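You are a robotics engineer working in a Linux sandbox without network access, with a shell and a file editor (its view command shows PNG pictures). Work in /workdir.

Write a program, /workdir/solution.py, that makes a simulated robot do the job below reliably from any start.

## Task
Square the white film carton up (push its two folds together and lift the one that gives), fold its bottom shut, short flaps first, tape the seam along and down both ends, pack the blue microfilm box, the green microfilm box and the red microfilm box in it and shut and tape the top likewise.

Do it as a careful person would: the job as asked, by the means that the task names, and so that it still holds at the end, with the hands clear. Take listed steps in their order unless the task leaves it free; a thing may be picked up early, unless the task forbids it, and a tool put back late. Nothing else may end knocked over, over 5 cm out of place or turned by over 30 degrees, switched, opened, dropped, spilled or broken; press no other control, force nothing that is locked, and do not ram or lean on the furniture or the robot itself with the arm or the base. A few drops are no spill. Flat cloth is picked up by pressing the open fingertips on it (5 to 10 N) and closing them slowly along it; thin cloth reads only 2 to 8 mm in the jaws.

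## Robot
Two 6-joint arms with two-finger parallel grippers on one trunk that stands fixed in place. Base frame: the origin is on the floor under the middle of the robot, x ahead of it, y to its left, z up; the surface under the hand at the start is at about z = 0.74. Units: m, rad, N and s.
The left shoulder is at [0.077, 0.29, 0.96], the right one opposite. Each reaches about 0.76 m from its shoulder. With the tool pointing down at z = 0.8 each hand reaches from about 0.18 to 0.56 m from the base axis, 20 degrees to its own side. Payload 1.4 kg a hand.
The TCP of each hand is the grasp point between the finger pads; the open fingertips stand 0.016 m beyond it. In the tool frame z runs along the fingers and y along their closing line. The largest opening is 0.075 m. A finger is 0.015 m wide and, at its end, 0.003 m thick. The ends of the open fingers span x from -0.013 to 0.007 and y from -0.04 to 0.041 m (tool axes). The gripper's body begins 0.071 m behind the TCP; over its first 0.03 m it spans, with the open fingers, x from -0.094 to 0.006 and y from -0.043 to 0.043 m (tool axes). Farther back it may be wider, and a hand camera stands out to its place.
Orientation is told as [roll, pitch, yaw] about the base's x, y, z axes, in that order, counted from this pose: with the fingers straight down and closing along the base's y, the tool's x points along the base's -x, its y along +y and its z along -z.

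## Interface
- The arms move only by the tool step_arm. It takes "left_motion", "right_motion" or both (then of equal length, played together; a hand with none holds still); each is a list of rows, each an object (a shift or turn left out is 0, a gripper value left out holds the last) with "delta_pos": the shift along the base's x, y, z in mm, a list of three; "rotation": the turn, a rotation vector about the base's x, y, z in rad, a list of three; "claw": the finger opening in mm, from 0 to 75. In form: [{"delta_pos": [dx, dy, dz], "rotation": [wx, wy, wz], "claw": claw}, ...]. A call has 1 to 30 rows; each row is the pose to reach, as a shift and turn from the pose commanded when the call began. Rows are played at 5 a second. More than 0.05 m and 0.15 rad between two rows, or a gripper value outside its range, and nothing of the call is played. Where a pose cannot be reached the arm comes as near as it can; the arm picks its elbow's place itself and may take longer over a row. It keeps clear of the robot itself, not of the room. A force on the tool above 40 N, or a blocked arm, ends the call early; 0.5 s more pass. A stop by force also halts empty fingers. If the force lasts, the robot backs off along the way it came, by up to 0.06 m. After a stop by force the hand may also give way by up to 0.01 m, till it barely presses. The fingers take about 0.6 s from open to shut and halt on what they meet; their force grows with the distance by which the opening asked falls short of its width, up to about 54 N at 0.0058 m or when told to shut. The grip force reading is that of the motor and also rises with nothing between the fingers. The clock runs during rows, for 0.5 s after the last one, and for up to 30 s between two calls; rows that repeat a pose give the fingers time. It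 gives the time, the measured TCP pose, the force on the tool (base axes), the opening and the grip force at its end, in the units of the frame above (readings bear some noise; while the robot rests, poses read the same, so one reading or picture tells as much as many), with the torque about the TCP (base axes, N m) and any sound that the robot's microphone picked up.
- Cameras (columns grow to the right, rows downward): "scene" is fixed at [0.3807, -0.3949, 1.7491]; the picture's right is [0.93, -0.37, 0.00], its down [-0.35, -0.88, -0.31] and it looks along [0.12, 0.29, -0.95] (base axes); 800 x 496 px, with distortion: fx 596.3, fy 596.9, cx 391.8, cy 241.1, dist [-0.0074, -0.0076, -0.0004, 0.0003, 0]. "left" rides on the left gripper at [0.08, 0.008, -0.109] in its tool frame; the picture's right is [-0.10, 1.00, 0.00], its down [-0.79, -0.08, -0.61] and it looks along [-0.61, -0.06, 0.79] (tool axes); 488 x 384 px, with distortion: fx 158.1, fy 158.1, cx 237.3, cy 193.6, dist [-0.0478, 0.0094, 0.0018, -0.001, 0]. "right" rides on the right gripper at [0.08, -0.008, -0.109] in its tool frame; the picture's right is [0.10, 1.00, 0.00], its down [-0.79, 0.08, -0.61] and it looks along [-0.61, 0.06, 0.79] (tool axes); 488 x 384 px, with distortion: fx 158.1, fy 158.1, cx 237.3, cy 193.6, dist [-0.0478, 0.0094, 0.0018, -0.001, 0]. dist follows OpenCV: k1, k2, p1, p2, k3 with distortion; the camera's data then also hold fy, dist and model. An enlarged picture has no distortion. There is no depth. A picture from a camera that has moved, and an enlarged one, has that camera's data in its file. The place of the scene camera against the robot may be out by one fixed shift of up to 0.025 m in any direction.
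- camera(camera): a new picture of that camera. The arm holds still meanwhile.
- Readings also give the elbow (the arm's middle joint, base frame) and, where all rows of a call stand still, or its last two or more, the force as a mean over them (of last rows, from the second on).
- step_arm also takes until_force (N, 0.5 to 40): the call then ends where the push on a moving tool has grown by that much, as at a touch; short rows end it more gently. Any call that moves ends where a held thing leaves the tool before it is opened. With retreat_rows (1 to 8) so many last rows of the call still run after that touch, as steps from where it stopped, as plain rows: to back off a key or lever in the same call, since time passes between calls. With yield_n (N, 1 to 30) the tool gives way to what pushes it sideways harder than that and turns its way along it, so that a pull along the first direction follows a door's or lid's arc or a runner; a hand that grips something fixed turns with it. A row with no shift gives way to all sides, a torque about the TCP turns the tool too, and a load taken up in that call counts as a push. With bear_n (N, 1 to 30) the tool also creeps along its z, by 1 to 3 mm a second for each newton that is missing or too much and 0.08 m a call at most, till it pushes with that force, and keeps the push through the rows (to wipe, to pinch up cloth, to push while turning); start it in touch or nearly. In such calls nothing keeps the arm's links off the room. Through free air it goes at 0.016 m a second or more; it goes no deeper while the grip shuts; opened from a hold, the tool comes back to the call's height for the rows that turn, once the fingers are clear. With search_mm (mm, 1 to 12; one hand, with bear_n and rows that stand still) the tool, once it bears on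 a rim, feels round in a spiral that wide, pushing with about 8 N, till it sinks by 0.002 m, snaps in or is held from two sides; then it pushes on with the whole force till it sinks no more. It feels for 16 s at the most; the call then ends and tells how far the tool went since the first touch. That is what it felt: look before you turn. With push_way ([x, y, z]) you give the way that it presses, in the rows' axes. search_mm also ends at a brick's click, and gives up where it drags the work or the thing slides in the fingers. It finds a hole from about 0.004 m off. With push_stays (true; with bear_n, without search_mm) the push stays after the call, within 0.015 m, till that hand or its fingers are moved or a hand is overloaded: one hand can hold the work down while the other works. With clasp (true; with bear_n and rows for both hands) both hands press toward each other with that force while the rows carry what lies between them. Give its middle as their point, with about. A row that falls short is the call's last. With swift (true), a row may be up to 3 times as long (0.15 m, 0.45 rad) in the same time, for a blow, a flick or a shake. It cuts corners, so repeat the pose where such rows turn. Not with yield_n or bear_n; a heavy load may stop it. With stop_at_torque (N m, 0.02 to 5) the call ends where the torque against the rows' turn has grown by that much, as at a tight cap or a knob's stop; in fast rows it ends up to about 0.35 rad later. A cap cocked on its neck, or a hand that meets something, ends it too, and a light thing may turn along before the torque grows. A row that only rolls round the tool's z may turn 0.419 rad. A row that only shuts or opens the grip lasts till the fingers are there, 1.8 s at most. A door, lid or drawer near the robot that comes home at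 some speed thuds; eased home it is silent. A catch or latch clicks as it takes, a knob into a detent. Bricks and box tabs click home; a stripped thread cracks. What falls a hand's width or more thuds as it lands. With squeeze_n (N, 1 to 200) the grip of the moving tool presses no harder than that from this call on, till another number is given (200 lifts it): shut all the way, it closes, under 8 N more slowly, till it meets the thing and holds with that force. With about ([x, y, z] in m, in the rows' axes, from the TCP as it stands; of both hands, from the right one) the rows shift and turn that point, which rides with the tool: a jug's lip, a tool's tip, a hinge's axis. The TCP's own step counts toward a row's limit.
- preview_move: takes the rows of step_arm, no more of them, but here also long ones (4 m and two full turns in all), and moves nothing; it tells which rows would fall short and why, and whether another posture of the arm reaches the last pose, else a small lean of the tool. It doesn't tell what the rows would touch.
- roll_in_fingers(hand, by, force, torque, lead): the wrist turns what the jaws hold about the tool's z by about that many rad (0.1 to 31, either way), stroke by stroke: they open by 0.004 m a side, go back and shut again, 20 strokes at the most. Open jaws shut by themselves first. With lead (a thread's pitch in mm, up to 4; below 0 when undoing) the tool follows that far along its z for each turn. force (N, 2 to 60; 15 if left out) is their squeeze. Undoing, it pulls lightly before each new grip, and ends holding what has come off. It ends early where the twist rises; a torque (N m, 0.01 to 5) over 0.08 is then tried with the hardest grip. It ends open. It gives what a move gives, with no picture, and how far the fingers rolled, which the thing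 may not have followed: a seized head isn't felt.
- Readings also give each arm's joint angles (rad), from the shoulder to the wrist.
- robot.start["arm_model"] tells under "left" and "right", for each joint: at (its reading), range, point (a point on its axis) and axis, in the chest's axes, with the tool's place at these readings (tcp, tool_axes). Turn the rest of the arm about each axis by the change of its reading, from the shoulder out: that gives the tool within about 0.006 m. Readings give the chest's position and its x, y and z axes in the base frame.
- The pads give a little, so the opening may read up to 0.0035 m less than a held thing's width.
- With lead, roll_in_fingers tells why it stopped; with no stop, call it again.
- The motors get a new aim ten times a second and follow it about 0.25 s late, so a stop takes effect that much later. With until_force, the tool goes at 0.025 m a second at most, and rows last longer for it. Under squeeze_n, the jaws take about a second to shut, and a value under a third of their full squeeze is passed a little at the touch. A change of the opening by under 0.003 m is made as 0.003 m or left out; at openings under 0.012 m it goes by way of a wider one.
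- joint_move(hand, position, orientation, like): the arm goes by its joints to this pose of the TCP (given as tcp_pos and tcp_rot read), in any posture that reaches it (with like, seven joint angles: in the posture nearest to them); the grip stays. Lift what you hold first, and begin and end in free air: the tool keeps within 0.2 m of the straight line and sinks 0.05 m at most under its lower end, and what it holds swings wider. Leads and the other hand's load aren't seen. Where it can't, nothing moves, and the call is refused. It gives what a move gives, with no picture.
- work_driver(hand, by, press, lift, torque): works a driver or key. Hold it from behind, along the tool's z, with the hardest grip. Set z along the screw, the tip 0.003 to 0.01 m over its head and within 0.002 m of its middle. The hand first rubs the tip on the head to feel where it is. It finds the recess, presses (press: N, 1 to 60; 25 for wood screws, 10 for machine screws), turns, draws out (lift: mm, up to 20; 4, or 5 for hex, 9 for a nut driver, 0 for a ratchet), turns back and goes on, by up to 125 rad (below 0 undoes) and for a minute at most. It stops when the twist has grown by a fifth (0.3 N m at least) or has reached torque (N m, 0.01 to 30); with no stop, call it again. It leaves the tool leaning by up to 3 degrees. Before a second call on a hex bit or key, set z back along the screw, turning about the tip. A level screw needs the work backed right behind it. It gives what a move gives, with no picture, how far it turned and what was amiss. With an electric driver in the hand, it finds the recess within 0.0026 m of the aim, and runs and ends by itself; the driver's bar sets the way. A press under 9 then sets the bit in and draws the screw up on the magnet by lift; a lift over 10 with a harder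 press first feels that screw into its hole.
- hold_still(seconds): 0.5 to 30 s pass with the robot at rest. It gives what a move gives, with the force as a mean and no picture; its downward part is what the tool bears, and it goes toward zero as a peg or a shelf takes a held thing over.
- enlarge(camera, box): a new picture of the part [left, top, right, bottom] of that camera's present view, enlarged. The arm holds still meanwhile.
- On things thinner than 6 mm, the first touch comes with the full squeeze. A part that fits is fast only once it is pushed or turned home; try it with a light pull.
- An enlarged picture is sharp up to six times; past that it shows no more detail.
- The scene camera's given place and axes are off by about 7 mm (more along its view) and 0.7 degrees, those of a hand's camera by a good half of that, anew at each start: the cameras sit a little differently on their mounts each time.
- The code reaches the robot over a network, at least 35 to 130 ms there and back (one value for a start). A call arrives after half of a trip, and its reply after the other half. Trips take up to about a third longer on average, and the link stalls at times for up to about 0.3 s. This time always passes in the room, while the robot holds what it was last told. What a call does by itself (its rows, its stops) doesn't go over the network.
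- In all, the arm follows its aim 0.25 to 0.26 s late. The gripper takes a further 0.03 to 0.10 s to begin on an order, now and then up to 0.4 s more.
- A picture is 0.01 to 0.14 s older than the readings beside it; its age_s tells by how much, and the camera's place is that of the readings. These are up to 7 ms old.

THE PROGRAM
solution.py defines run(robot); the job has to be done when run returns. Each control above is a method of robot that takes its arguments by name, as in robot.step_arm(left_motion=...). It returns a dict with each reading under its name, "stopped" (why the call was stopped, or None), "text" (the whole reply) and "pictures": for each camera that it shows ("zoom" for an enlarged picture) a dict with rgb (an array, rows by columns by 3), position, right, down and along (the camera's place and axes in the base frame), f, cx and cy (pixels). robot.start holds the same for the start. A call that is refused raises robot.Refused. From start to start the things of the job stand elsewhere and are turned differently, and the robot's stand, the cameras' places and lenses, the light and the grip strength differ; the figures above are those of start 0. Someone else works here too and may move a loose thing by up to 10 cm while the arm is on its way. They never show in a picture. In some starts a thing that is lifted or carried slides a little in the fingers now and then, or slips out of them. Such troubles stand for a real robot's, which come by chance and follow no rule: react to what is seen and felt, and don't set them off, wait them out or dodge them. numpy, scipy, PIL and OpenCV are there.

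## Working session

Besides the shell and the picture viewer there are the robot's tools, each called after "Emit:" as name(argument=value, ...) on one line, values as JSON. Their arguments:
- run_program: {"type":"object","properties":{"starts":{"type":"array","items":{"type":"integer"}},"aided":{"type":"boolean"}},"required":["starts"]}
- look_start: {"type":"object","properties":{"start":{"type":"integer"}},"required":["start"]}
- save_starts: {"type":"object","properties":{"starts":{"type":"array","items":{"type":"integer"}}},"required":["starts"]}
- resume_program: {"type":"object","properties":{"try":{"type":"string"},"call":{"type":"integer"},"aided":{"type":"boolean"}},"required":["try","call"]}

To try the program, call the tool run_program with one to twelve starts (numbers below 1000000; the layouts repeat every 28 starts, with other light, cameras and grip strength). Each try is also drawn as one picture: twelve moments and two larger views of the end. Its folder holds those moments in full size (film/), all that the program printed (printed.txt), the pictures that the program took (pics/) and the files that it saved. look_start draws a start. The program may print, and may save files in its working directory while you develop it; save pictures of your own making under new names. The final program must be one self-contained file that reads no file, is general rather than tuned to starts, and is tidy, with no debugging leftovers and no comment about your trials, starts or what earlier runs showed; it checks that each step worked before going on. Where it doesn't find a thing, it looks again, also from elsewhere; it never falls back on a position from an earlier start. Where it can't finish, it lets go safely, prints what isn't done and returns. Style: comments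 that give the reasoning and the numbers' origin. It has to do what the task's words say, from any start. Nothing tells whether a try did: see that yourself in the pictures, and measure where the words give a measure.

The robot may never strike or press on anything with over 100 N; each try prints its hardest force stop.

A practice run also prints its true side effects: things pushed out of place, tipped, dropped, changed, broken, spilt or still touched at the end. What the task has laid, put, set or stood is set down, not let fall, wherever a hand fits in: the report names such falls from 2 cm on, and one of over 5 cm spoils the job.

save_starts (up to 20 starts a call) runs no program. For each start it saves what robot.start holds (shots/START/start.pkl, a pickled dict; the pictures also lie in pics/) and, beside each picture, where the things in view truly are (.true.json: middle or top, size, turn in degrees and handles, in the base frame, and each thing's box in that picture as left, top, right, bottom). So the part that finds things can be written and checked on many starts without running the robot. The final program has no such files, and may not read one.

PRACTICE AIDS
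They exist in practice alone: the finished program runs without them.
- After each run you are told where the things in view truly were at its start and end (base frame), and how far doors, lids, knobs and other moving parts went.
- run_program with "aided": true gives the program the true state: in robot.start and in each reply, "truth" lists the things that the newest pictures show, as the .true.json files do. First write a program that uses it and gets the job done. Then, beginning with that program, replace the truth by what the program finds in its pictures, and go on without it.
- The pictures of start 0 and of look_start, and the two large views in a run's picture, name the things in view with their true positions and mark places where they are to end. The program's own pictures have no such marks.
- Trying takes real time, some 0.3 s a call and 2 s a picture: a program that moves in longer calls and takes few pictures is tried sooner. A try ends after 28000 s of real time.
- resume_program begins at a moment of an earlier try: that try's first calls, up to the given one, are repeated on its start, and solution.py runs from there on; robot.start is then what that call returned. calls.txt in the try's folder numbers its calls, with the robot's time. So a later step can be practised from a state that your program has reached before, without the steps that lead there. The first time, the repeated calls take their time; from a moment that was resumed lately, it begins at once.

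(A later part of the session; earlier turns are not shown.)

```bash
cd /workdir && cat p/30_things.py p/35_view.py p/37_fit.py
```

```text
# ---------------------------------------------------------------- the things of the job
# Sizes are those of the job's own things, measured once from enlarged pictures.

TABLE = 0.74
LONG, WIDE, CARD = 0.12, 0.085, 0.0035     # half length and width between the inner faces; thickness
WALL, END_WALL, FLAP = 0.058, 0.0545, 0.085    # half heights of the long and short walls; flap length
OPEN, SHUT = (0, 0, 0, 0), (90, 90, 90, 90)    # flap angles: near, left, far, right
SPRUNG = 42                                # where a long flap that has been shut springs back to
BOX = np.array([0.049, 0.02, 0.049])       # half sizes of a microfilm box
COLOURS = ("blue", "green", "red")
FLAT = 2.0                                 # degrees between the walls of the flat carton
JAWS_OPEN = 0.072
FORK = 0.04
STRADDLE = 0.05                            # the opening with which one hand holds both long flaps down


@dataclass
class Carton:
    """The carton at a place on the table: x away from the robot, y along its length to the left.
    Lying, the place is under its lower long wall and the upper flaps face the robot."""
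    place: np.ndarray
    standing: bool = False
    square: float = 90.0                   # angle between a long and a short wall
    upper: tuple = OPEN
    lower: tuple = OPEN
    taped: bool = False                    # whether tape holds the upper flaps down

    def middle(self):
        """The frame in the middle of the tube, z toward the upper flaps."""
        if self.standing:
            return self.place @ pose(EZ * (WALL + (FLAP if self.lower == OPEN else CARD)))
        a = rad(self.square)
        return self.place @ pose([0, -WIDE * math.cos(a), WIDE * math.sin(a) + CARD], rot(EY, -np.pi / 2))

    def top(self):
        """The frame in the middle of the opening, at the height of the long flaps' creases."""
        return self.middle() @ pose(EZ * WALL)

    def plates(self):
        """Walls and flaps as boxes: a pose and half sizes each."""
        a, middle, plates = rad(self.square), self.middle(), {}
        across = WIDE * np.array([math.sin(a), -math.cos(a), 0])
        corners = [-across - LONG * EY, -across + LONG * EY, across + LONG * EY, across - LONG * EY]
        for i in range(4):
            p, q = corners[i], corners[(i + 1) % 4]
            along, half, height = unit(q - p), np.linalg.norm(q - p) / 2, (WALL, END_WALL)[i % 2]
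            out = np.cross(EZ, along)
            plates["wall %d" % i] = (middle @ pose((p + q + out * CARD) / 2, axes(out, along)),
                                     [half, height, CARD / 2])
            for end, angles in ((1, self.upper), (-1, self.lower)):
                c, s = math.cos(rad(angles[i])), math.sin(rad(angles[i]))
                way, face = end * EZ * c - out * s, out * c + end * EZ * s
                centre = (p + q + way * FLAP + face * CARD) / 2 + end * EZ * height
                plates["flap %d %d" % (i, end)] = (middle @ pose(centre, axes(face, along)),
                                                   [half, FLAP / 2, CARD / 2])
        return plates


# The tape gun's frame, as it lies: x from the handle to the roller, z up. The tape leaves toward +y.
ROLLER, ROLLER_R = np.array([0.141, -0.05, 0.0]), 0.0125
ROLL, ROLL_R = np.array([0.034, 0.0075, 0.0]), 0.055
HANDLE_Y, GUN_HALF = -0.017, np.array([0.154, 0.063, 0.029])
UPSIDE_DOWN = pose(np.zeros(3), np.diag([1.0, -1.0, -1.0]))
HEAD = (pose([0.066, 0, 0]), (0.088, *GUN_HALF[1:]))
HANDLE = (pose([-0.092, HANDLE_Y, 0]), (0.0615, 0.011, 0.015))
GUN_BALLS = np.array([(x, HANDLE_Y, 0, 0.016) for x in np.linspace(-0.14, -0.03, 6)]
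                     + [(*(ROLL + 0.03 * rot(EZ, a)[:, 0]), 0.029) for a in np.arange(8) * np.pi / 4]
                     + [(x, y, z, 0.0125) for x, y in ((0.141, -0.05), (0.137, -0.03), (0.11, -0.028))
                        for z in (-0.016, 0.016)])
BOX_BALLS = np.array([(x, 0, z, 0.02) for x in np.linspace(-0.032, 0.032, 3) for z in np.linspace(-0.029, 0.029, 3)])


@dataclass(frozen=True)
class Kind:
    """What is needed to find, grip and carry a loose thing."""
    title: str
    hand: str
    lookouts: list                         # places and headings from which that hand looks for it
    blocks: list                           # its shape as an obstacle
    balls: np.ndarray                      # and as a load
    width: float                           # in the jaws
    gaps: tuple                            # between the open hand and other things: wanted, and the least
    squeeze: float
    weight: float
    middle: tuple = (0, 0, 0)


BOX_LOOKOUTS = [(0.38, 0.1, 1.04, -20), (0.46, 0.2, 1.04, -20), (0.46, 0.4, 1.04, 0), (0.3, 0, 1.04, -40)]
GUN_LOOKOUTS = [(0.42, -0.5, 0.96, -20), (0.4, -0.62, 0.96, -20), (0.32, -0.42, 1.0, -20), (0.25, -0.66, 1.0, -20)]
KINDS = {colour: Kind(colour + " box", "left", BOX_LOOKOUTS, [(np.eye(4), BOX)], BOX_BALLS,
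                      width=0.04, gaps=(0.012, 0.003), squeeze=20, weight=1.5) for colour in COLOURS}
KINDS["gun"] = Kind("tape gun", "right", GUN_LOOKOUTS, [HEAD, HANDLE], GUN_BALLS,
                    width=0.022, gaps=(0.003,), squeeze=200, weight=4.3, middle=(0.02, 0, 0))


def leaning(side, lean, pitch=0.0, turn=0.0):
    """Fingers down and closing along x, the wrist leaning toward the side's end (+1 left) and back toward
    the robot by pitch, all turned about the vertical. The camera is on the left. Angles in degrees."""
    down = [0, -side * math.sin(rad(lean)), -math.cos(rad(lean))]
    return rot(EZ, rad(turn)) @ rot(EY, -rad(pitch)) @ axes(down, EY)


def on_flap(out, crease, angle, r):
    """A point on a flap's outer face, r from its crease, with the flap's direction and outward normal."""
    c, s = math.cos(rad(angle)), math.sin(rad(angle))
    way, face = EZ * c - out * s, out * c + EZ * s
    return crease + way * r + face * CARD, way, face


def fork(side, angle):
    """Jaws open by FORK astride a short flap, with the pad of the outer finger on it."""
    point, _, _ = on_flap(side * EY, side * EY * LONG - EZ * CARD, angle, 0.062)
    lean = np.interp(angle, [0, 55], [0, 18])
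    return tip_pose(point, rot(EX, -side * rad(lean)) @ rot(EY, -rad(43)) @ DOWN, TIP + side * EY * FORK / 2)


def creaser(side, angle):
    """Shut fingertips on the middle of a short flap. The left hand has its slanted side toward the flap,
    so it must lean farther to stay clear of it."""
    point, _, face = on_flap(side * EY, side * EY * LONG - EZ * CARD, angle, 0.06)
    lean = np.interp(angle, [0, 105], [58, 34] if side > 0 else [42, 20])
    return tip_pose(point + 0.0015 * face, leaning(side, lean, 15 if side > 0 else 25))


def presser(height):
    """The right gripper with its slanted side level, which is long enough to lie on both short flaps."""
    z = rot(EZ, rad(2)) @ rot(EX, -rad(49.5)) @ EY
    return tip_pose([-0.034, 0.066, height], axes(z, EZ), (-0.006, 0, 0.016))


def flap_grip(side):
    """Jaws on the left or right short flap, in the frame of the carton's middle. So high up, the arms only
    reach with their wrists well back."""
    return pose([-0.012, side * (LONG + CARD / 2), END_WALL + FLAP - 0.01], rot(EY, -rad(43)) @ DOWN)


def edge_grip(slant, bend=0.0):
    """The left jaws on the free edge of the far long flap, in the frame of the carton's middle. They point
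    to the right, slant degrees from square to that edge, and bend the flap outward."""
    R = axes(-EZ * math.cos(rad(slant)) - EY * math.sin(rad(slant)), -EZ)
    return pose([WIDE + CARD / 2, 0.02, WALL + FLAP - 0.014], rot(EY, rad(bend)) @ R)


def long_grip(side, angle):
    """The left jaws round the left edge of the far (+1) or near long flap. They point nearly along its
    crease, so that folding it is mostly a roll of the wrist."""
    point, way, face = on_flap(side * EX, side * EX * WIDE, angle, 0.052)
    slant = rad(70 if side > 0 else 80)
    return pose(point - face * CARD / 2 + EY * 0.103, axes(-way * math.cos(slant) - EY * math.sin(slant), -way))


def anchor(angle, lift=0.0):
    """The right fingertips on the far flap, as upright as the wrist allows, so that their pads bite."""
    point, _, face = on_flap(EX, EX * WIDE, angle, 0.055)
    return tip_pose(point + face * lift - EY * 0.075, leaning(-1, 11, 10))


def holder(angle, lift=0.0):
    """The left hand, open by STRADDLE, with its near fingertip on the near flap. When that is shut, the
    other fingertip is on the far flap."""
    point, _, face = on_flap(-EX, -EX * WIDE, angle, WIDE - 0.018)
    R = leaning(1, 36, np.interp(angle, [0, 90], [15, 0]), 22)
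    return tip_pose(point + face * lift + EY * 0.078, R, TIP - np.sign(R[0, 1]) * EY * (STRADDLE / 2 + 0.001))


def steadier(lift=0.0):
    """The shut left fingertips on the lid. Of all poses this keeps the left arm farthest above the right
    one, while that leads the gun down the left end wall."""
    heading = rot(EZ, rad(-42))
    R = axes(heading @ rot(EY, -rad(32)) @ -EZ, -heading[:, 0]) @ rot(EZ, rad(-26))
    return tip_pose([-0.018, 0.062, CARD + lift], R)


def clasp(side, slant, turn):
    """A shut hand's tips at the origin, on an end wall; a slant of 90 degrees is square to it. Only the
    pads bite, and they only touch within 30 degrees of that. The hand is rolled by turn, top away."""
    z = rot(EY, rad(25)) @ [math.cos(rad(slant)), -side * math.sin(rad(slant)), 0]
    return tip_pose(np.zeros(3), axes(z, -side * EY) @ rot(EZ, -side * rad(turn)), (0.005, 0, 0.016))


def gun_grip(flip, x, lean=0, tilt=0):
    """The tool in the gun's frame, from above on the handle; flip 1 has the camera toward the roller.
    With a lean the wrist stays back toward the handle's end. A tilt turns it about the handle.
    It goes as deep as leaves 5 mm under the lower one of the open fingertips."""
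    t = rad(tilt)
    depth = (GUN_HALF[2] - 0.005 - (JAWS_OPEN / 2 + 0.003) * abs(math.sin(t))) / abs(math.cos(t)) - TIP[2]
    return backed(pose([x, HANDLE_Y, 0], rot(EX, t) @ rot(EY, -rad(lean)) @ axes(-EZ, flip * EX)), -depth)


def box_grip(flip, x=0.0, lean=0, tilt=0, depth=0.014):
    """The tool in a box's frame (x along it, z up), on its two large faces and depth below its top."""
    return pose([x, 0, BOX[2] - depth], rot(EX, rad(tilt)) @ rot(EY, -rad(lean)) @ axes(-EZ, flip * EX))


def gun_at(y, z, lean):
    """The gun's pose with its roller over the seam, the handle leaning to the left by lean degrees."""
    return tip_pose([0, y, z], axes(-EX, -rot(EX, -rad(lean)) @ EZ), ROLLER)


# ---------------------------------------------------------------- pictures

CORNERS = np.array([(x, y, z) for x in (-1, 1) for y in (-1, 1) for z in (-1, 1)], float)


def block(T, half):
    return app(T, CORNERS * half)


def drum(middle, radius, half):
    return np.array([middle + radius * rot(EZ, a)[:, 0] + z * EZ
                     for a in np.arange(20) * np.pi / 10 for z in (-half, half)])


def placed(parts):
    return lambda T: [app(T, part) for part in parts]


def grown(mask, pixels):
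    """A mask made larger by so many pixels, or smaller if below zero."""
    disc = cv2.getStructuringElement(cv2.MORPH_ELLIPSE, (2 * abs(pixels) + 1,) * 2)
    return (cv2.dilate if pixels > 0 else cv2.erode)(mask.astype(np.uint8), disc) > 0


def patches(mask, least):
    """The pixels of each connected patch of at least that many, the largest first."""
    _, labels, stats, _ = cv2.connectedComponentsWithStats(mask.astype(np.uint8))
    area = stats[1:, cv2.CC_STAT_AREA]
    return [np.argwhere(labels == i + 1)[:, ::-1] for i in np.argsort(-area) if area[i] >= least]


class View:
    """A picture freed of its distortion and sorted into colours.

    Colours are told by two log ratios, blue to red and green to both, which shade does not change. They
    are counted from the table's, which takes out the camera's cast. On that scale card and labels lie at
    (-0.45, 0), the boxes at (0.6, 0), (-0.2, 0.5) and (-1.6, -0.5), and tape at (-1.65, 0.1); the limits
    below lie about halfway between."""

    def __init__(self, picture, fix, bare, tint=None):
        """bare(view) gives pixels that should mostly show the bare table. If these are few, tint stands in:
        the table's colour in that camera's last picture."""
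        self.K = np.array([[picture["f"], 0, picture["cx"]], [0, picture.get("fy", picture["f"]), picture["cy"]],
                           [0, 0, 1]])
        self.T = fix @ pose(picture["position"], axes(picture["along"], picture["right"]))
        rgb = cv2.undistort(picture["rgb"], self.K, np.array(picture.get("dist", np.zeros(5)), float))
        rgb = cv2.GaussianBlur(rgb.astype(np.float32), (0, 0), 0.7)
        self.light = rgb.max(2)
        self.edges = cv2.Canny(rgb[..., 0].astype(np.uint8), 30, 60, L2gradient=True) > 0
        self.shape = self.light.shape
        self.x, self.y, _ = self.on_level(np.dstack(np.indices(self.shape)[::-1]), TABLE).transpose(2, 0, 1)
        red, green, blue = np.log(rgb + 6).transpose(2, 0, 1)
        values = np.dstack([blue - red, green - (red + blue) / 2, self.light])
        sample = values[bare(self) & (self.light > 50)]
        if len(sample) > (300 if tint is None else 3000):
            bluer = np.abs(sample[:, 0] - np.percentile(sample[:, 0], 75)) < 0.2       # the rest may be card
            tint = np.median(sample[bluer], 0)
        if tint is None:
            raise Failed("the table is not in view")
        self.tint = tint
        u, v, light = ((values - tint * [1, 1, 0]) / [1, 1, tint[2]]).transpose(2, 0, 1)
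        lit, plain = light > 0.22, np.abs(v) < 0.14
        self.blueness = u
        self.colour = {"table": lit & plain & (u > -0.23) & (u < 0.3),
                       "white": (light > 0.42) & plain & (u < -0.23) & (u > -0.9),
                       "blue": lit & plain & (u > 0.36),
                       "green": lit & (v > 0.24) & (u > -0.8),
                       "red": lit & (v < -0.22) & (u < -0.7),
                       "orange": lit & (v > -0.2) & (u < -1.0)}
        # The floor is as pale as card and the furniture as brown as tape, so only the table's outline counts.
        near = (self.x > 0.1) & (self.x < 1.2) & (np.abs(self.y) < 1.1)
        found = patches(grown(self.colour["table"] & near, -2), 100)
        if not found:
            raise Failed("the table is not in view")
        self.outline = cv2.convexHull(np.vstack([p for p in found if len(p) > len(found[0]) / 30]))[:, 0]
        self.open = self.fill(self.outline)

    def fill(self, pixels):
        return cv2.fillConvexPoly(np.zeros(self.shape, np.uint8), cv2.convexHull(pixels), 1) > 0

    def px(self, points):
        c = (np.asarray(points, float) - self.T[:3, 3]) @ self.T[:3, :3]
        return c[..., :2] / np.maximum(c[..., 2:], 0.01) * self.K[[0, 1], [0, 1]] + self.K[:2, 2]

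    def on_level(self, pixels, z):
        """Where the rays through these pixels come down to the height z."""
        flat = (np.asarray(pixels, float) - self.K[:2, 2]) / self.K[[0, 1], [0, 1]]
        rays = flat @ self.T[:3, :2].T + self.T[:3, 2]
        return self.T[:3, 3] + rays * (z - self.T[2, 3]) / np.minimum(rays[..., 2:], -1e-3)

    def cover(self, parts):
        """The pixels that these convex parts fill."""
        mask = np.zeros(self.shape, np.uint8)
        for part in filter(len, map(self.ahead, parts)):
            corners = np.rint(16 * np.clip(self.px(part), -5000, 5000)).astype(np.int32)
            cv2.fillConvexPoly(mask, cv2.convexHull(corners), 1, shift=4)
        return mask.view(bool)

    def ahead(self, part):
        """The corners of as much of a convex part as lies before the camera."""
        depth = (part - self.T[:3, 3]) @ self.T[:3, 2] - 0.02
        cuts = [part[i] + (part[k] - part[i]) * depth[i] / (depth[i] - depth[k])
                for i in np.flatnonzero(depth > 0) for k in np.flatnonzero(depth <= 0)]
        return np.vstack([part[depth > 0], *cuts])

    def cover_balls(self, balls, extra):
        mask = np.zeros(self.shape, np.uint8)
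        depth = (balls[:, :3] - self.T[:3, 3]) @ self.T[:3, 2]
        for (u, v), radius, d in zip(self.px(balls[:, :3]), balls[:, 3], depth):
            if d > 0.05:
                cv2.circle(mask, (int(u), int(v)), int((radius + extra) * self.K[0, 0] / d), 1, -1)
        return mask.view(bool)

    def votes(self, wanted, hidden=False, doubtful=False):
        """+1 where a pixel speaks for a thing of the wanted colours, -1 where the table shows, else 0."""
        plus = np.any([self.colour[name] for name in wanted], axis=0) & self.open & np.logical_not(doubtful)
        return (plus.astype(np.float32) - self.colour["table"]) * np.logical_not(hidden)

    def total(self, votes, parts):
        corners = [np.clip(self.px(part), -2000, 2000) for part in parts]
        every = np.vstack(corners)
        low = np.maximum(every.min(0), 0).astype(int)
        high = np.maximum(every.max(0) + 2, 0).astype(int)
        votes = votes[low[1]:high[1], low[0]:high[0]]
        if not votes.size:
            return 0.0
        mask = np.zeros(votes.shape, np.uint8)
        for c in corners:
            cv2.fillConvexPoly(mask, cv2.convexHull(np.rint(16 * (c - low)).astype(np.int32)), 1, shift=4)
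        return cv2.mean(votes, mask)[0] * cv2.countNonZero(mask)

    def share(self, votes, part, unseen=0.0):
        """The mean vote over a part; as much of it as lies outside the picture counts as `unseen`."""
        inside = self.cover([part])
        seen = min(inside.sum() / self.area(part), 1.0)
        return seen * votes[inside].sum() / max(inside.sum(), 1) + (1 - seen) * unseen

    def area(self, part):
        return cv2.contourArea(cv2.convexHull(self.px(part).astype(np.float32))) + 1

    def match(self, votes, parts):
        """Shares of the parts' outline where the picture bears it out, and where it speaks against it."""
        inside = self.cover(parts)
        width = max(2, int(math.sqrt(inside.sum()) / 30))
        rim, ring = grown(inside, -width) & ~grown(inside, -2 * width), grown(inside, 2 * width) & ~grown(inside, width)
        if rim.sum() < 20 or ring.sum() < 20:
            return 0.0, 1.0
        return (min((votes[rim] > 0).mean(), (votes[ring] < 0).mean()),
                (votes[rim] < 0).mean() + (votes[ring] > 0).mean())


def climb(score, start, steps, rounds=5):
    """The best score near start and where it is, in steps that are halved from round to round. Each step
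    from start costs a few pixels' worth, so that what the picture can't tell stays as it was."""
    start, steps = np.array(start, float), np.array(steps, float)
    best, value = start, score(start)
    moves = [s * e for e in np.diag(steps) for s in (-1, 1)]
    moves += [a + b for a in moves[:2] for b in moves[2:4]]
    for halving in range(rounds):
        better = True
        while better:
            better = False
            for move in moves:
                trial = best + move / 2 ** halving
                result = score(trial) - 3 * np.linalg.norm((trial - start) / steps)
                if result > value:
                    best, value, better = trial, result, True
    return value, best


def xy_yaw(T):
    return np.array([T[0, 3], T[1, 3], yaw_of(T)])


def fit_pose(view, terms, guesses, rounds=5):
    """The pose on a level, starting from each of the guesses, at which the parts of all terms (pairs of
    votes and a function giving the parts for a pose) gather the most votes."""
    z = guesses[0][2, 3]

    def score(p):
        T = flat_pose(*p, z)
        return sum(view.total(votes, parts(T)) for votes, parts in terms)

    rough = max((climb(score, xy_yaw(T), (0.016, 0.016, 0.16), 2) for T in guesses), key=lambda r: r[0])[1]
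    return flat_pose(*climb(score, rough, (0.008, 0.008, 0.08), rounds)[1], z)


def find_tips(view, empty, T):
    """The pixel at which the shut fingertips of a tool, read to be at T, truly show; None if unsure.
    Fingers are what is no longer blue over the table, or far darker than any shadow over card."""
    wedge = app(T, [(x, s * half, z) for z, slant, half in ((0.016, -0.0035, 0.002), (0, -0.019, 0.004))
                    for x in (slant, 0.007) for s in (-1, 1)])
    tip = view.px(app(T, TIP))
    along = unit(tip - view.px(T[:3, 3]))
    mm = view.K[0, 0] / np.linalg.norm(app(T, TIP) - view.T[:3, 3]) / 1000

    def end(pixels):
        reach = pixels @ along
        middle = pixels[reach > reach.max() - 5 * mm].mean(0)
        return middle + along * (reach.max() - middle @ along)

    blue, card = grown(empty.colour["table"], -1), empty.colour["white"] & empty.open
    fingers = blue & (view.blueness < empty.blueness - 0.12) | card & (view.light < 0.62 * empty.light)
    # The camera may be out by 25 + 7 mm, and by 0.7 degrees at a metre.
    near = cv2.circle(np.zeros(view.shape, np.uint8), tip.astype(int), int(75 * mm), 1, -1) > 0
    found = patches(grown(grown(fingers & near, 1), -1), 150 * mm * mm)
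    if not found:
        return None
    point = end(found[0])
    ahead = cv2.circle(np.zeros(view.shape, np.uint8), point.astype(int), int(8 * mm), 1, -1) > 0
    if (near & (blue | card))[ahead].mean() < 0.9:
        return None
    return tip + point - end(np.argwhere(view.cover([wedge]))[:, ::-1]) + 0.5 * along


# ---------------------------------------------------------------- calibration

# How far each unknown may be out: the scene camera's place and axes, the flat carton's place, and for
# each arm the zeros of its joints and its camera's place and axes. They follow the robot's stated errors.
SPREADS = np.r_[[0.015] * 3, [rad(0.5)] * 3, 0.1, 0.1, 0.3,
                np.tile(np.r_[rad([1.5, 1, 1, 2.5, 2.5, 3]), [0.003] * 3, [rad(0.3)] * 3], 2)]
SHEET = np.array([WALL + FLAP, LONG + WIDE + 0.002, 0.011])        # the flat carton: half sizes and thickness


def nudge(p):
    return pose(p[:3], cv2.Rodrigues(p[3:])[0])


class Sightings:
    """Pictures of the flat carton's outline from all three cameras, and of the fingertips from the scene
    camera, in many postures. Together they tell the errors of the cameras and of the joints' readings."""

    def __init__(self, arms, scene, place):
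        self.arms, self.scene, self.sheet = arms, scene, place @ pose([0, -WIDE, SHEET[2]])
        self.outlines, self.tips = [], []
        self.add_outline(scene, None)

    def add_outline(self, view, posture):
        """posture is None for the scene camera, else the hand, its joint angles and its tool's pose."""
        card = grown(grown(view.colour["white"], -3), 4)
        pixels = np.argwhere(view.edges & card & ~grown(card, -4) & grown(view.colour["table"], 7))[:, ::-1]
        rays = np.c_[(pixels - view.K[:2, 2]) / view.K[[0, 1], [0, 1]], np.ones(len(pixels))]
        rays = rays[np.abs(self.off_outline(view.T, rays, self.sheet)) < (0.25 if posture else 0.01)]
        self.outlines.append((posture, view.T, view.K[0, 0], rays[::len(rays) // 250 + 1]))

    @staticmethod
    def off_outline(eye, rays, sheet):
        """By what angle each ray passes outside the carton's outline; large for rays that come in flat."""
        eye = inv(sheet) @ eye
        rays = rays @ eye[:3, :3].T
        way = rays * eye[2, 3] / np.maximum(-rays[:, 2:], 0.01)
        points, length = eye[:2, 3] + way[:, :2], np.linalg.norm(way, axis=1)
        beyond = np.abs(points) - SHEET[:2]
        beyond[:, 0] += CARD * (points[:, 1] > LONG - WIDE)        # the short flaps end a little sooner
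        across = np.where(beyond[:, 0] > beyond[:, 1], way[:, 0], way[:, 1])
        return np.where(length < 2.5 * eye[2, 3], beyond.max(1) * eye[2, 3] / np.hypot(across, eye[2, 3]) / length, 1.0)

    def unpack(self, x):
        """The scene camera's correction, the carton's top, and each arm's zeros and camera correction."""
        p = x * SPREADS
        return (self.scene.T @ nudge(p[:6]) @ inv(self.scene.T), self.sheet @ flat_pose(*p[6:9]),
                dict(zip(HANDS, (p[9:15], p[21:27]))), dict(zip(HANDS, (nudge(p[15:21]), nudge(p[27:33])))))

    def misfits(self, x):
        """In pixels: one array for each picture of the outline, and one for the fingertips."""
        fix, sheet, zeros, mounts = self.unpack(x)

        def tool(hand, q, T):
            return self.arms[hand].fk(q + zeros[hand]) @ inv(self.arms[hand].fk(q)) @ T

        outlines = [f * self.off_outline(tool(*at) @ mounts[at[0]] @ inv(at[2]) @ eye if at else fix @ eye, rays, sheet)
                    for at, eye, f, rays in self.outlines]
        return outlines, np.array([self.scene.px(app(inv(fix) @ tool(*at), TIP)) - pixel for at, pixel in self.tips])

    def solve(self):
        """The fingertips alone give the start; then stray edges are shut out in rounds. An outline has much
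        the same error all along a side, so its pixels count little each."""
        x = np.zeros(len(SPREADS))
        for gate in (0.01, 20, 10, 5, 2.5):
            used = [np.abs(misfit) < gate for misfit in self.misfits(x)[0]]
            used[0][:] = True

            def weighed(x):
                outlines, tips = self.misfits(x)
                rims = np.concatenate([misfit[use] for misfit, use in zip(outlines, used)])
                soft = max(gate / 3, 0.8)
                return np.r_[0.3 * soft * np.arcsinh(rims / soft), 1.5 * np.arcsinh(tips.ravel() / 1.5), x]

            x = least_squares(weighed, x, max_nfev=8).x
        return x
```

```bash
cd /workdir && cat p/40_eyes.py p/50_carry.py
```

```text
# ---------------------------------------------------------------- finding things

LABEL = block(pose(EZ * BOX[2]), (0.042, 0.0135, 0))
GUN_PLATE = np.array([(0.146, -0.055, -0.027), (0.07, 0.02, -0.027), (-0.04, 0.02, -0.027), (-0.04, -0.036, -0.027)])
# For either side on which the gun may lie: its pose, and the shape and colours of what shows of its head.
GUN_SIDES = [(np.eye(4), drum(ROLL, ROLL_R, 0.024), ["orange", "red"]), (UPSIDE_DOWN, GUN_PLATE, ["white"])]
LEAFLET = {"sheet": (pose([-0.02, 0, 0.1325], rot(EY, rad(30))), (0.002, 0.21, 0.153)),
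           "foot": (pose([0, 0, 0.001]), (0.0965, 0.21, 0.001))}
WORK_AREA = np.array([(x, y, TABLE + 0.03) for x in np.linspace(0.25, 0.65, 5) for y in np.linspace(-0.5, 0.35, 8)])
HAND_EYE, HAND_SIGHT = (0.08, 0, -0.109), (-0.61, 0, 0.79)     # a hand's camera in the tool frame
LEAFLET_PARTS = [block(*plate) for plate in LEAFLET.values()]


def carton_parts(carton):
    return [block(*plate) for plate in carton.plates().values()]


def turned(x, y, z, count, period):
    return [flat_pose(x, y, period * k / count, z) for k in range(count)]


def spot_box(view, colour, near=None):
    """The pose of the upright box of this colour, or None. It has a white label on its top and on each
    large face. Glare can take the colour out of the top, so the labels count most. A box is the same
    turned round, so it is told as near to `near`."""
    def labels(T):
        facing = np.sign(np.dot(view.T[:3, 3] - T[:3, 3], T[:3, 1]))
        return [app(T, LABEL), block(T @ pose([0, facing * BOX[1], 0.008]), (0.041, 0, 0.026))]

    own, white = view.colour[colour], view.colour["white"]
    _, numbers, stats, _ = cv2.connectedComponentsWithStats(white.astype(np.uint8), connectivity=4)
    best, found = 0.25, None
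    low = view.T[2, 3] < TABLE + 2 * BOX[2] + 0.04      # such a camera shows the box's end and hardly its top
    for patch in patches(grown(grown(own, 4), -4), 40)[:12]:
        spots = [view.on_level(patch.mean(0), TABLE + height)[:2] for height in (BOX[2], 2 * BOX[2])]
        if not (0.1 < spots[0][0] < 0.9 and -0.3 < spots[0][1] < 0.8):      # farther right lies the red gun
            continue
        guesses = [T for spot in spots[:1 if low else 2] for T in turned(*spot, TABLE + BOX[2], 6, np.pi)]
        guesses += [] if near is None else [near]
        # A label is white amid the colour, or a small patch of white beside it; carton and floor are large.
        hull, size = view.fill(patch), view.area(block(guesses[0], BOX))
        label = white & (hull | (stats[numbers, cv2.CC_STAT_AREA] < size) & grown(hull, int(size ** 0.5 / 2)))
        body = (1.5 * own - 0.5 * view.colour["table"] - 0.3 * white).astype(np.float32)
        on_label = np.where(label, 1.5, -1.0).astype(np.float32) - body
        terms = [(body, placed([block(np.eye(4), BOX)])), (on_label, labels)]
        T = fit_pose(view, terms[:1 if low else 2], guesses, 4)
        top, whole = view.cover([app(T, LABEL)]), view.cover([block(T, BOX)])
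        if grown(whole, 3)[patch[:, 1], patch[:, 0]].mean() < 0.7:
            continue
        if low:
            quality = own[whole].mean() - 0.5
        elif top.sum() > 50:
            quality = white[top].mean() - white[grown(top, 3) & ~grown(top, 1)].mean()
            quality *= min(1.0, own[whole].mean() / 0.15)
        else:
            continue
        if quality > best:
            best, found = quality, T
    if found is not None and near is not None and np.dot(found[:3, 0], near[:3, 0]) < 0:
        return found @ flat_pose(0, 0, np.pi)
    return found


def spot_gun(view, others, near=None):
    """The pose of the tape gun, or None. Its red handle may stick out over the table's edge. At the end of
    that shows the roll with its red hub or, if the gun is upside down, a grey plate."""
    colour, hidden, grip = view.colour, view.cover(others), block(*HANDLE)
    handle = (colour["red"].astype(np.float32) - (colour["table"] | colour["white"] & ~view.open)) * ~hidden
    spots = [view.on_level(patch, TABLE + 0.04).mean(0)[:2] for patch in patches(grown(handle > 0, -1), 60)]
    spots = [p for p in spots if 0.05 < p[0] < 0.95 and -1.0 < p[1] < 0.5][:5]
    # A gun that is looked for must show as a whole. One that is known to be near may be seen from too close.
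    (best, unseen), found = (0.45, 0.0) if near is None else (0.24, 0.4), None
    for side, head, colours in GUN_SIDES:
        guesses = [T @ side @ pose(-part) for p in spots for part in (ROLL, grip.mean(0))
                   for T in turned(*p, TABLE + GUN_HALF[2], 16, 2 * np.pi)]
        votes = view.votes(colours, hidden)
        guesses.sort(key=lambda T: -view.total(votes, [app(T, head)]) - 2 * view.total(handle, [app(T, grip)]))
        if near is not None:
            guesses = [T for T in [near] + guesses if close_to(T, near, 0.2, 45) and T[2, 2] * side[2, 2] > 0]
        if not guesses:
            continue
        terms = [(votes, placed([app(side, head)])), (2 * handle, placed([app(side, grip)]))]
        T = fit_pose(view, terms, guesses[:12], 4) @ side
        shares = view.share(votes, app(T, head), unseen), view.share(handle, app(T, grip), unseen)
        log("      side", side[2, 2], np.round(shares, 2), xy_yaw(T))  #D
        if min(shares) > best:
            best, found = min(shares), T
    return found


def sight_gaps(eye, points, balls):
    """By how much the line of sight from each point to the eye passes the nearest ball."""
    way = (eye - points) / np.linalg.norm(eye - points, axis=1, keepdims=True)
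    d = balls[None, :, :3] - points[:, None]
    along = np.maximum((d * way[:, None]).sum(2, keepdims=True), 0)
    return (np.linalg.norm(d - along * way[:, None], axis=2) - balls[:, 3]).min(1)


class Eyes(Hands):
    """Where the things are, and the looking that keeps this up to date."""

    def __init__(self, robot):
        super().__init__(robot)
        self.eye = np.array(robot.start["pictures"]["scene"]["position"])
        # From each camera's given pose to its true one; for a hand's camera in the tool frame.
        self.fix = {camera: np.eye(4) for camera in ("scene", *HANDS)}
        self.tint = {}
        self.front = self.left_edge = 0.38     # till measured: what the table covers in any case
        self.calibrated = False
        self.carton = self.leaflet = None
        self.maybe = []                    # other shapes that the carton may have, until the next look
        self.loose = {}                    # poses of the gun and of the boxes, by colour, while on the table

    def things(self):
        """Everything known to be on the table, as boxes."""
        things = {"%s %d" % (name, i): (T @ at, half) for name, T in self.loose.items()
                  for i, (at, half) in enumerate(KINDS[name].blocks)}
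        if self.leaflet is not None:
            things.update({"leaflet " + name: (self.leaflet @ T, half) for name, (T, half) in LEAFLET.items()})
        if self.carton is not None:
            things.update({"carton " + name: plate for name, plate in self.carton.plates().items()})
        return things

    def obstacles(self):
        fixed = {"table": (pose([0.7, 0, TABLE - 0.05]), (0.54, 1, 0.05)),
                 "stand": (pose([0, 0, TABLE - 0.05]), (0.2, 0.7, 0.05)),
                 "shoulders": (pose([0, 0, 0.8]), (0.145, 0.7, 0.045)),      # as far as the robot keeps clear of them
                 "trunk": (pose([-0.1, 0, 1.0]), (0.1, 0.1, 0.8))}
        if not self.calibrated:            # nothing is well located yet: keep above the boxes' height and near
            fixed["unknown"] = (pose([0.7, 0, TABLE]), (0.54, 1, 2 * BOX[2] + 0.005))
            fixed["beyond"] = (pose([0.85, 0, TABLE]), (0.25, 1, 0.3))
        return {**fixed, **self.things()}

    def arm_balls(self):
        return np.vstack([self.arm[h].balls(self.joints(h), self.shape(h)) for h in HANDS])

    def view(self, camera="scene"):
        picture = self.robot.camera(camera=camera)["pictures"][camera]
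        fix = self.fix[camera] if camera == "scene" else self.at(camera) @ self.fix[camera] @ inv(self.read(camera))
        view = View(picture, fix, self.bare, self.tint.get(camera))
        self.tint[camera] = view.tint
        return view

    def spot(self, name, camera, near=None):
        """The pose of a loose thing in a new picture, or None."""
        try:
            view = self.view(camera)
        except Failed:                     # it shows too little of the table to tell the colours by
            return None
        if name == "gun":
            return spot_gun(view, [block(*box) for key, box in self.things().items() if not key.startswith(name)], near)
        return spot_box(view, name, near)

    def bare(self, view):
        on_table = (view.x > self.front + 0.02) & (view.x < 0.85) & (view.y < self.left_edge - 0.02) & (view.y > -0.74)
        return on_table & ~view.cover([block(*box) for box in self.things().values()])

    def carton_votes(self, view):
        """Votes for card, leaving out the arms and the other things. The arms' white covers are wider than
        the balls that stand for them, so white near an arm doesn't count."""
        others = view.cover([block(*box) for name, box in self.things().items() if not name.startswith("carton")])
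        arms = self.arm_balls()
        return view.votes(["white", "orange"], grown(others, 3) | view.cover_balls(arms, 0.008), grown(others, 12)
                          | view.cover_balls(arms[arms[:, 3] >= 0.04], 0.04) | view.cover_balls(arms, 0.018))

    def step_aside(self, points=WORK_AREA):
        """Swing each free arm to where it hides the fewest of the points from the scene camera."""
        for hand in [h for h in HANDS if h not in self.pressing]:
            def hiding(q):
                return (sight_gaps(self.eye, points, self.arm[hand].balls(q, self.shape(hand))) < 0.025).mean()

            places = [pose(self.arm[hand].point[0] * [1, 1, 0], rot(EZ, SIDE[hand] * rad(heading)))
                      @ pose([0.24, 0, 1.02], rot(EY, -rad(12)) @ DOWN) for heading in (45, 70, 100)]
            shares = [hiding(self.arm[hand].ik(T)) for T in places]
            if hiding(self.joints(hand)) > min(shares) + 0.05:
                self.travel(hand, places[int(np.argmin(shares))])

    def postures(self, hand, empty, count=8):
        """Postures as unlike each other as can be, in which the scene camera sees the fingertips against
        a plain background, and the hand's camera looks down on as much of the carton's outline as it can."""
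        plain = cv2.blur((empty.colour["table"] | empty.colour["white"] & empty.open).astype(np.float32), (41, 41))
        grid = np.array([(x, y, 0) for y in (-1, 0, 1) for x in (-1, 0, 1)])
        outline = app(self.carton.place @ pose(-WIDE * EY), grid * SHEET)
        arm, room, body, dice, found = self.arm[hand], self.room(), gripper_balls(0.0), np.random.default_rng(0), []
        for _ in range(4000):
            tip = dice.uniform([0.3, -0.15, 0.88], [0.56, 0.35, 1.0]) * [1, SIDE[hand], 1]
            heading, lean, roll = rad(dice.uniform([-120, 15, -180], [120, 85, 180]))
            T = tip_pose(tip, rot(EZ, heading) @ rot(EY, -lean) @ DOWN @ rot(EZ, roll))
            u, v = np.clip(empty.px(tip), 0, np.array(empty.shape[::-1]) - 1).astype(int)
            if plain[v, u] < 0.95 or abs(np.dot(unit(tip - self.eye), T[:3, 2])) > 0.77 or arm.slack(T) < 0.1:
                continue
            balls = arm.balls(arm.ik(T), body)
            hiding = arm.balls(arm.ik(T), body[body[:, 2] < -0.04])
            if room.gaps(balls).min() > 0.025 and sight_gaps(self.eye, tip[None], hiding)[0] > 0.025:
                rays = outline - app(T, HAND_EYE)
                rays /= np.linalg.norm(rays, axis=1, keepdims=True)
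                seen = (rays @ T[:3, :3] @ HAND_SIGHT > 0.64) & (rays[:, 2] < -0.45)
                found.append((seen.sum(), arm.ik(T)))
        found = [q for _, q in sorted(found, key=lambda item: -item[0])[:max(3 * count, len(found) // 3)]]
        chosen, levers = found[:1], [2, 1.5, 1.5, 1, 1, 0.7]       # joints near the shoulder count the most
        while 0 < len(chosen) < min(count, len(found)):
            chosen.append(max(found, key=lambda q: np.linalg.norm((q - chosen) * levers, axis=1).min()))
        return [arm.fk(q) for q in sorted(chosen, key=lambda q: q[5])]

    def calibrate(self):
        """The joints' zeros are out by up to some degrees, which puts the fingertips as much as 15 mm from
        where they are read, and the scene camera is out by up to 30 mm. So these are measured first."""
        self.step_aside()
        self.read_table(self.view())
        empty = self.find_carton()
        sightings = Sightings(self.model, empty, self.carton.place)
        for hand in HANDS:
            self.withdraw(OTHER[hand])
            for T in self.postures(hand, empty):
                with suppress(Failed):         # a posture that can't be reached or shows nothing is left out
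                    self.travel(hand, T, 0.0)
                    self.wait(0.5)
                    posture = hand, self.joints(hand), self.read(hand)
                    pixel = find_tips(self.view(), empty, self.read(hand))
                    if pixel is not None:
                        sightings.tips.append((posture, pixel))
                    sightings.add_outline(self.view(hand), posture)
        self.step_aside()
        self.check_carton()
        if len(sightings.tips) < 5:
            raise Failed("the scene camera does not show the fingertips")
        solution = sightings.solve()
        dev_calibration(self, sightings, solution)  #D
        if np.median(np.linalg.norm(sightings.misfits(solution)[1], axis=1)) > 3:
            raise Failed("the cameras do not agree on where the fingertips are")
        self.fix["scene"], _, zeros, mounts = sightings.unpack(solution)
        for hand in HANDS:
            self.fix[hand] = mounts[hand]
            self.set_zeros(hand, zeros[hand])
        self.calibrated = True

    def read_table(self, view):
        """The table's edges, the flat carton and the leaflet: the near and the far one of two pale patches."""
        self.carton = self.leaflet = None
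        outline = view.on_level(view.outline, TABLE)
        self.front, self.left_edge = min(outline[:, 0].min(), 0.38), max(outline[:, 1].max(), 0.38)
        votes = self.carton_votes(view)
        pale = [view.on_level(patch, TABLE)[:, :2] for patch in patches(grown(grown(votes > 0, 2), -7), 2500)]
        pale.sort(key=lambda patch: patch[:, 0].mean())
        if not pale:
            raise Failed("the carton is not in view")
        if len(pale) > 1:
            far = np.vstack(pale[1:])
            guesses = [flat_pose(far[:, 0].min() + 0.1, np.median(far[:, 1]) + dy, 0, TABLE) for dy in (-0.08, 0, 0.08)]
            near = view.cover([np.c_[pale[0], np.full(len(pale[0]), TABLE)]])
            self.leaflet = fit_pose(view, [(votes * ~grown(near, 10), placed(LEAFLET_PARTS))], guesses)
        # Flat, the carton reaches from its lower long wall to the right, so its middle lies WIDE to that side.
        middle, (width, height), angle = cv2.minAreaRect(pale[0].astype(np.float32))
        yaw = wrap(rad(angle + 90 * (width > height)), np.pi)
        self.carton = Carton(flat_pose(*middle, yaw, TABLE) @ pose(EY * WIDE), square=FLAT)

    def fit_carton(self, view, shapes, wide=False):
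        """Of these cartons, the one that fits the picture best when shifted and turned on the table."""
        votes = self.carton_votes(view)
        fitted = []
        for carton in shapes:
            parts = carton_parts(replace(carton, place=np.eye(4)))
            guesses = [carton.place @ flat_pose(0, 0, turn) for turn in ((0, -0.3, 0.3) if wide else (0,))]
            fitted.append(replace(carton, place=fit_pose(view, [(votes, placed(parts))], guesses)))
        best = max(fitted, key=lambda carton: view.total(votes, carton_parts(carton)))
        return best, view.match(votes, carton_parts(best))

    def find_carton(self, enough=0.3):
        """Take a clear look at the carton, in which at least this share of its outline must show."""
        shapes = [self.carton, *self.maybe]
        for points in (np.vstack(carton_parts(shapes[0])), WORK_AREA):
            self.step_aside(points)
            view = self.view()
            carton, (borne_out, gainsaid) = self.fit_carton(view, shapes, True)
            log("    carton", xy_yaw(carton.place), carton.square, carton.standing, round(borne_out, 2), round(gainsaid, 2))  #D
            if borne_out > enough and gainsaid < 0.25:
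                self.carton, self.maybe = carton, []
                return view
        raise Failed("the carton is not seen as it should be")

    def check_carton(self):
        """With the hands about to touch it, make sure that nobody has moved the carton meanwhile."""
        view = self.view()
        votes, fitted = self.carton_votes(view), self.fit_carton(view, [self.carton])[0]
        gain = view.total(votes, carton_parts(fitted)) - view.total(votes, carton_parts(self.carton))
        shift, turn = apart(fitted.place, self.carton.place)
        log("    check", round(shift, 3), round(turn, 3), round(gain))  #D
        if (shift > 0.012 or turn > rad(4)) and gain > 600:      # pixels: 0.17 m of outline, 10 mm out
            self.carton = fitted
            raise Failed("the carton has moved")

    def find(self, name):
        """Look for a loose thing with the scene camera, then from above with a hand's."""
        hand = KINDS[name].hand
        self.loose.pop(name, None)
        self.step_aside()
        T = self.spot(name, "scene")
        for *place, heading in KINDS[name].lookouts:
            if T is None:
                with suppress(Failed):         # there may be no room at this lookout
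                    R = rot(EZ, rad(heading)) @ rot(EY, -rad(15)) @ axes(-EZ, -SIDE[hand] * EY)
                    self.travel(hand, pose(place, R), JAWS_OPEN)
                    T = self.spot(name, hand)
        if T is None:
            raise Failed("the %s is not to be seen" % KINDS[name].title)
        self.loose[name] = T

    def check_boxes(self, view):
        """Follow boxes that have been moved: those where the table now shows in their place."""
        for colour in COLOURS:
            if colour in self.loose:
                inside = grown(view.cover([block(self.loose[colour], BOX)]), -3)
                if (view.colour["table"] & inside).sum() > 0.3 * inside.sum():
                    self.find(colour)


# ---------------------------------------------------------------- taking and setting down

HOVER = 0.065                              # from here the hand's camera shows the whole thing between the fingers
# Grips in the order of preference. Far things are only reached with a leaning or tilted hand.
GUN_GRIPS = [gun_grip(flip, x, lean, side + tilt) for x in (-0.07, -0.055, -0.1, -0.125)
             for tilt in (0, 10, -10, 20, -20, 30, -30) for lean in (0, 15, -15, 30, -30, 45)
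             for flip in (-1, 1) for side in (0, 180)]
GUN_GRIPS = [grip for grip in GUN_GRIPS
             if Room({"head": HEAD}).gaps(moved_balls(grip, gripper_balls(JAWS_OPEN)))[0] > 0.003]
TAPING_GRIP = gun_grip(1, -0.05)           # near the roll, so that the roller's lever on the wrist is short
TURNING_GRIP = -0.125                      # so near the handle's end that this swings through between the fingers
TURNING_PLACE = flat_pose(0.55, -0.49, rad(155), TABLE + GUN_HALF[2])      # of that grip; the best for the arm's joints
# For packing, the hand is straight and set toward the camera's side, which must pass outside the near flap.
PACKING_GRIPS = [box_grip(flip, 0.018 * flip, 0, tilt) for tilt in (0, 12, -12) for flip in (1, -1)]
BOX_GRIPS = [box_grip(flip, x, lean, tilt, 0.02) for tilt in (0, 10, -10, 20, -20, 30, -30, 40, -40)
             for lean in (0, 20, -20, 40, -40, 60, -60) for x in (0, -0.022, 0.022) for flip in (1, -1)]


def settled(grip):
    """Jaws that shut askew on a light thing roll it square to them, about its length."""
    return pose(grip[:3, 3], rot(EX, -math.atan(grip[2, 1] / grip[1, 1])) @ grip[:3, :3])


class Carrier(Eyes):
    """Takes loose things and sets them down."""

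    def __init__(self, robot):
        super().__init__(robot)
        self.held = {}                     # hand: name, grip and where the thing was taken from
        self.home = {}                     # where each thing was first taken from

    def fits(self, name, T, grip, room, least):
        """Whether the open hand can come down to this grip on the thing at T, and lift it."""
        poses = [T @ grip, backed(T @ grip, HOVER), raised(T @ grip, 0.035)]
        return self.clearance(KINDS[name].hand, poses, gripper_balls(JAWS_OPEN), room, 0.08) > least

    def take(self, name, choose):
        """Grip a thing as choose(pose) says and lift it a little. The hand's camera has the last word on
        where it is, as it may have been moved while the arm was on its way."""
        kind = KINDS[name]
        hand = kind.hand
        for _ in range(6):
            if name not in self.loose:
                self.find(name)
            before = self.loose[name]
            grip = choose(before)
            self.travel(hand, backed(before @ grip, HOVER), JAWS_OPEN, margin=0.02)
            seen = self.spot(name, hand, before)
            log("    take", name, xy_yaw(before), seen is not None and xy_yaw(seen))  #D
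            if seen is None:
                del self.loose[name]
                continue
            shift, turn = apart(before, seen)
            if shift > 0.035 or turn > rad(20):
                self.loose[name] = seen
                continue
            T = self.loose[name] = between(before, seen, 0.9 if name == "gun" else 0.6)
            if not all(self.arm[hand].ik(P) is not None for P in (T @ grip, raised(T @ grip, 0.034))):
                continue
            self.move(hand, [backed(T @ grip, HOVER - 0.015), T @ grip], step=0.012, turn=0.06, rest=1)
            self.jaws(hand, 0.0, squeeze_n=kind.squeeze)
            self.wait(0.5)
            log("    width", self.width(hand))  #D
            if not -0.006 < self.width(hand) - kind.width < 0.016:
                self.jaws(hand, JAWS_OPEN)
                self.move(hand, backed(T @ grip, HOVER), step=0.02)
                continue
            self.held[hand] = name, settled(grip), self.loose.pop(name)
            self.home.setdefault(name, T)
            self.carry(hand, settled(grip), kind.balls, kind.weight, kind.middle)
            self.move(hand, self.pushing(hand, raised(T @ grip, 0.03)), step=0.01, rest=2)
            self.check_grip(hand)
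            return
        raise Failed("the %s could not be gripped" % kind.title)

    def check_grip(self, hand):
        kind = KINDS[self.held[hand][0]]
        if self.width(hand) < kind.width - 0.008:
            raise Failed("the %s has slipped out of the fingers" % kind.title)

    def lower(self, hand, T):
        """Bring the hand down to 3 mm below T, so that what it holds rests before the jaws open. That lands
        sooner if it has slid in the fingers; 12 N is more than the joints' friction shows."""
        for height in (0.015, 0.009, 0.003, -0.003):
            self.move(hand, self.pushing(hand, raised(T, height)), step=0.008, rest=1)
            if self.reply[hand + "_ft_force"][2] > 12:
                return raised(T, height + 0.003)
        return T

    def set_down(self, hand, T):
        """Stand what the hand holds at T, and see that it stays there."""
        name, grip, _ = self.held[hand]
        self.travel(hand, raised(T @ grip, 0.03), margin=0.02, step=0.03)
        self.check_grip(hand)
        landed = self.lower(hand, T @ grip)
        log("    landed", (landed - T @ grip)[2, 3], self.reply[hand + "_ft_force"])  #D
        self.release(hand)
        self.move(hand, landed, JAWS_OPEN, rest=3)
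        self.loose[name] = T
        self.move(hand, backed(T @ grip, HOVER), step=0.02)
        seen = self.spot(name, hand, T)
        log("    set", name, xy_yaw(T), seen is not None and xy_yaw(seen))  #D
        if seen is None or apart(seen, T)[0] > 0.025 or apart(seen, T)[1] > rad(15):
            self.find(name)

    def release(self, hand):
        del self.held[hand]
        self.carry(hand)

    def shift(self, name, grips, choices):
        """Move a thing to a place from the first of these lists that a grip can bring it to."""
        chosen = []

        def choose(T):
            chosen[:] = self.plan_shift(name, T, grips, choices)[1:]
            if not chosen:
                del self.loose[name]       # so that it is looked for afresh
                raise Failed("no grip reaches the " + KINDS[name].title)
            return chosen[0]

        self.take(name, choose)
        self.set_down(KINDS[name].hand, chosen[1])

    def plan_shift(self, name, T, grips, choices):
        """The least gap that the hand keeps, a grip and a place; nothing if no grip serves."""
        room = self.room([name])
        for least in KINDS[name].gaps:
            fitting = [grip for grip in grips if self.fits(name, T, grip, room, least)]
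            for grip, place in ((grip, place) for places in choices for grip in fitting for place in places):
                if self.fits(name, place, settled(grip), room, least):
                    return least, grip, place
        return ()

    def free(self, name, places, gap):
        """Those of the places at which the thing keeps this gap to all others."""
        room = self.room([name, "table", "stand"])
        return [T for T in places if room.gaps(moved_balls(T, KINDS[name].balls)).min() > gap]

    def bring_gun(self, *choices):
        """Lay the gun at a place from the first of these lists that can be reached. After a fall it may lie
        any way round, and the wrist can't turn it right round at once; then it is laid down in between."""
        for _ in range(7):
            if "gun" not in self.loose:
                self.find("gun")
            T = self.loose["gun"]
            side = UPSIDE_DOWN if T[2, 2] < 0 else np.eye(4)
            goals = [[TURNING_PLACE @ side @ pose([-TURNING_GRIP, -HANDLE_Y, 0])]] if T[2, 2] < 0 else list(choices)
            if not any(close_to(T, goal, 0.018, 8) for places in goals for goal in places):
                stops = [flat_pose(0.46, -0.53, yaw_of(goals[0][0]) + rad(turn), T[2, 3]) @ side
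                         for turn in (0, 40, -40, 80, -80, 120, -120, 160, -160)]
                self.shift("gun", GUN_GRIPS, goals + [[S] for S in self.free("gun", stops, 0.015)
                                                      if not close_to(S, T, 0.03, 20)])
            elif T[2, 2] > 0:
                return
            else:
                self.turn_gun_over()
        raise Failed("the tape gun does not stay where it is laid")

    def turn_gun_over(self):
        """Raise the handle till the gun hangs from it, swing the roller past the vertical, and lay the gun
        down on its other side. All the while it pivots between the pads."""
        tilt = 180 * (self.loose["gun"][2, 2] < 0)
        self.take("gun", lambda T: gun_grip(1, TURNING_GRIP, -22, tilt))
        _, grip, T = self.held["right"]
        plane = flat_pose(*app(T, (TURNING_GRIP, HANDLE_Y, 0))[:2], yaw_of(T), T[2, 3])
        length = GUN_HALF[0] - TURNING_GRIP

        def tool(along, up, lean):
            return backed(plane @ pose([along, 0, up], rot(EY, -rad(lean)) @ axes(-EZ, EX)), -0.008)

        self.carry("right")
        # Held with 15 N it hangs within 10 degrees of the vertical; the full grip bears it 35 degrees out.
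        self.move("right", tool(0, length, -40), 0.0, step=0.012, rest=3, squeeze_n=15)
        self.view(); self.view("right")  #D
        self.jaws("right", 0.0, squeeze_n=200)
        self.move("right", tool(0, length, -75), turn=0.05, rest=2)
        self.view(); self.view("right")  #D
        self.check_grip("right")
        way = [tool(0.8 * length * (math.sin(a) - math.sin(rad(25))),
                    length * math.cos(a) - GUN_HALF[2] * (1 - math.sin(a)), np.interp(a, rad([25, 90]), [-75, -15]))
               for a in rad(np.linspace(25, 90, 8))]
        self.move("right", way, step=0.01, turn=0.05, rest=2)
        self.release("right")
        self.jaws("right", JAWS_OPEN)
        self.move("right", backed(self.aim["right"], HOVER), step=0.02)
        self.find("gun")
```

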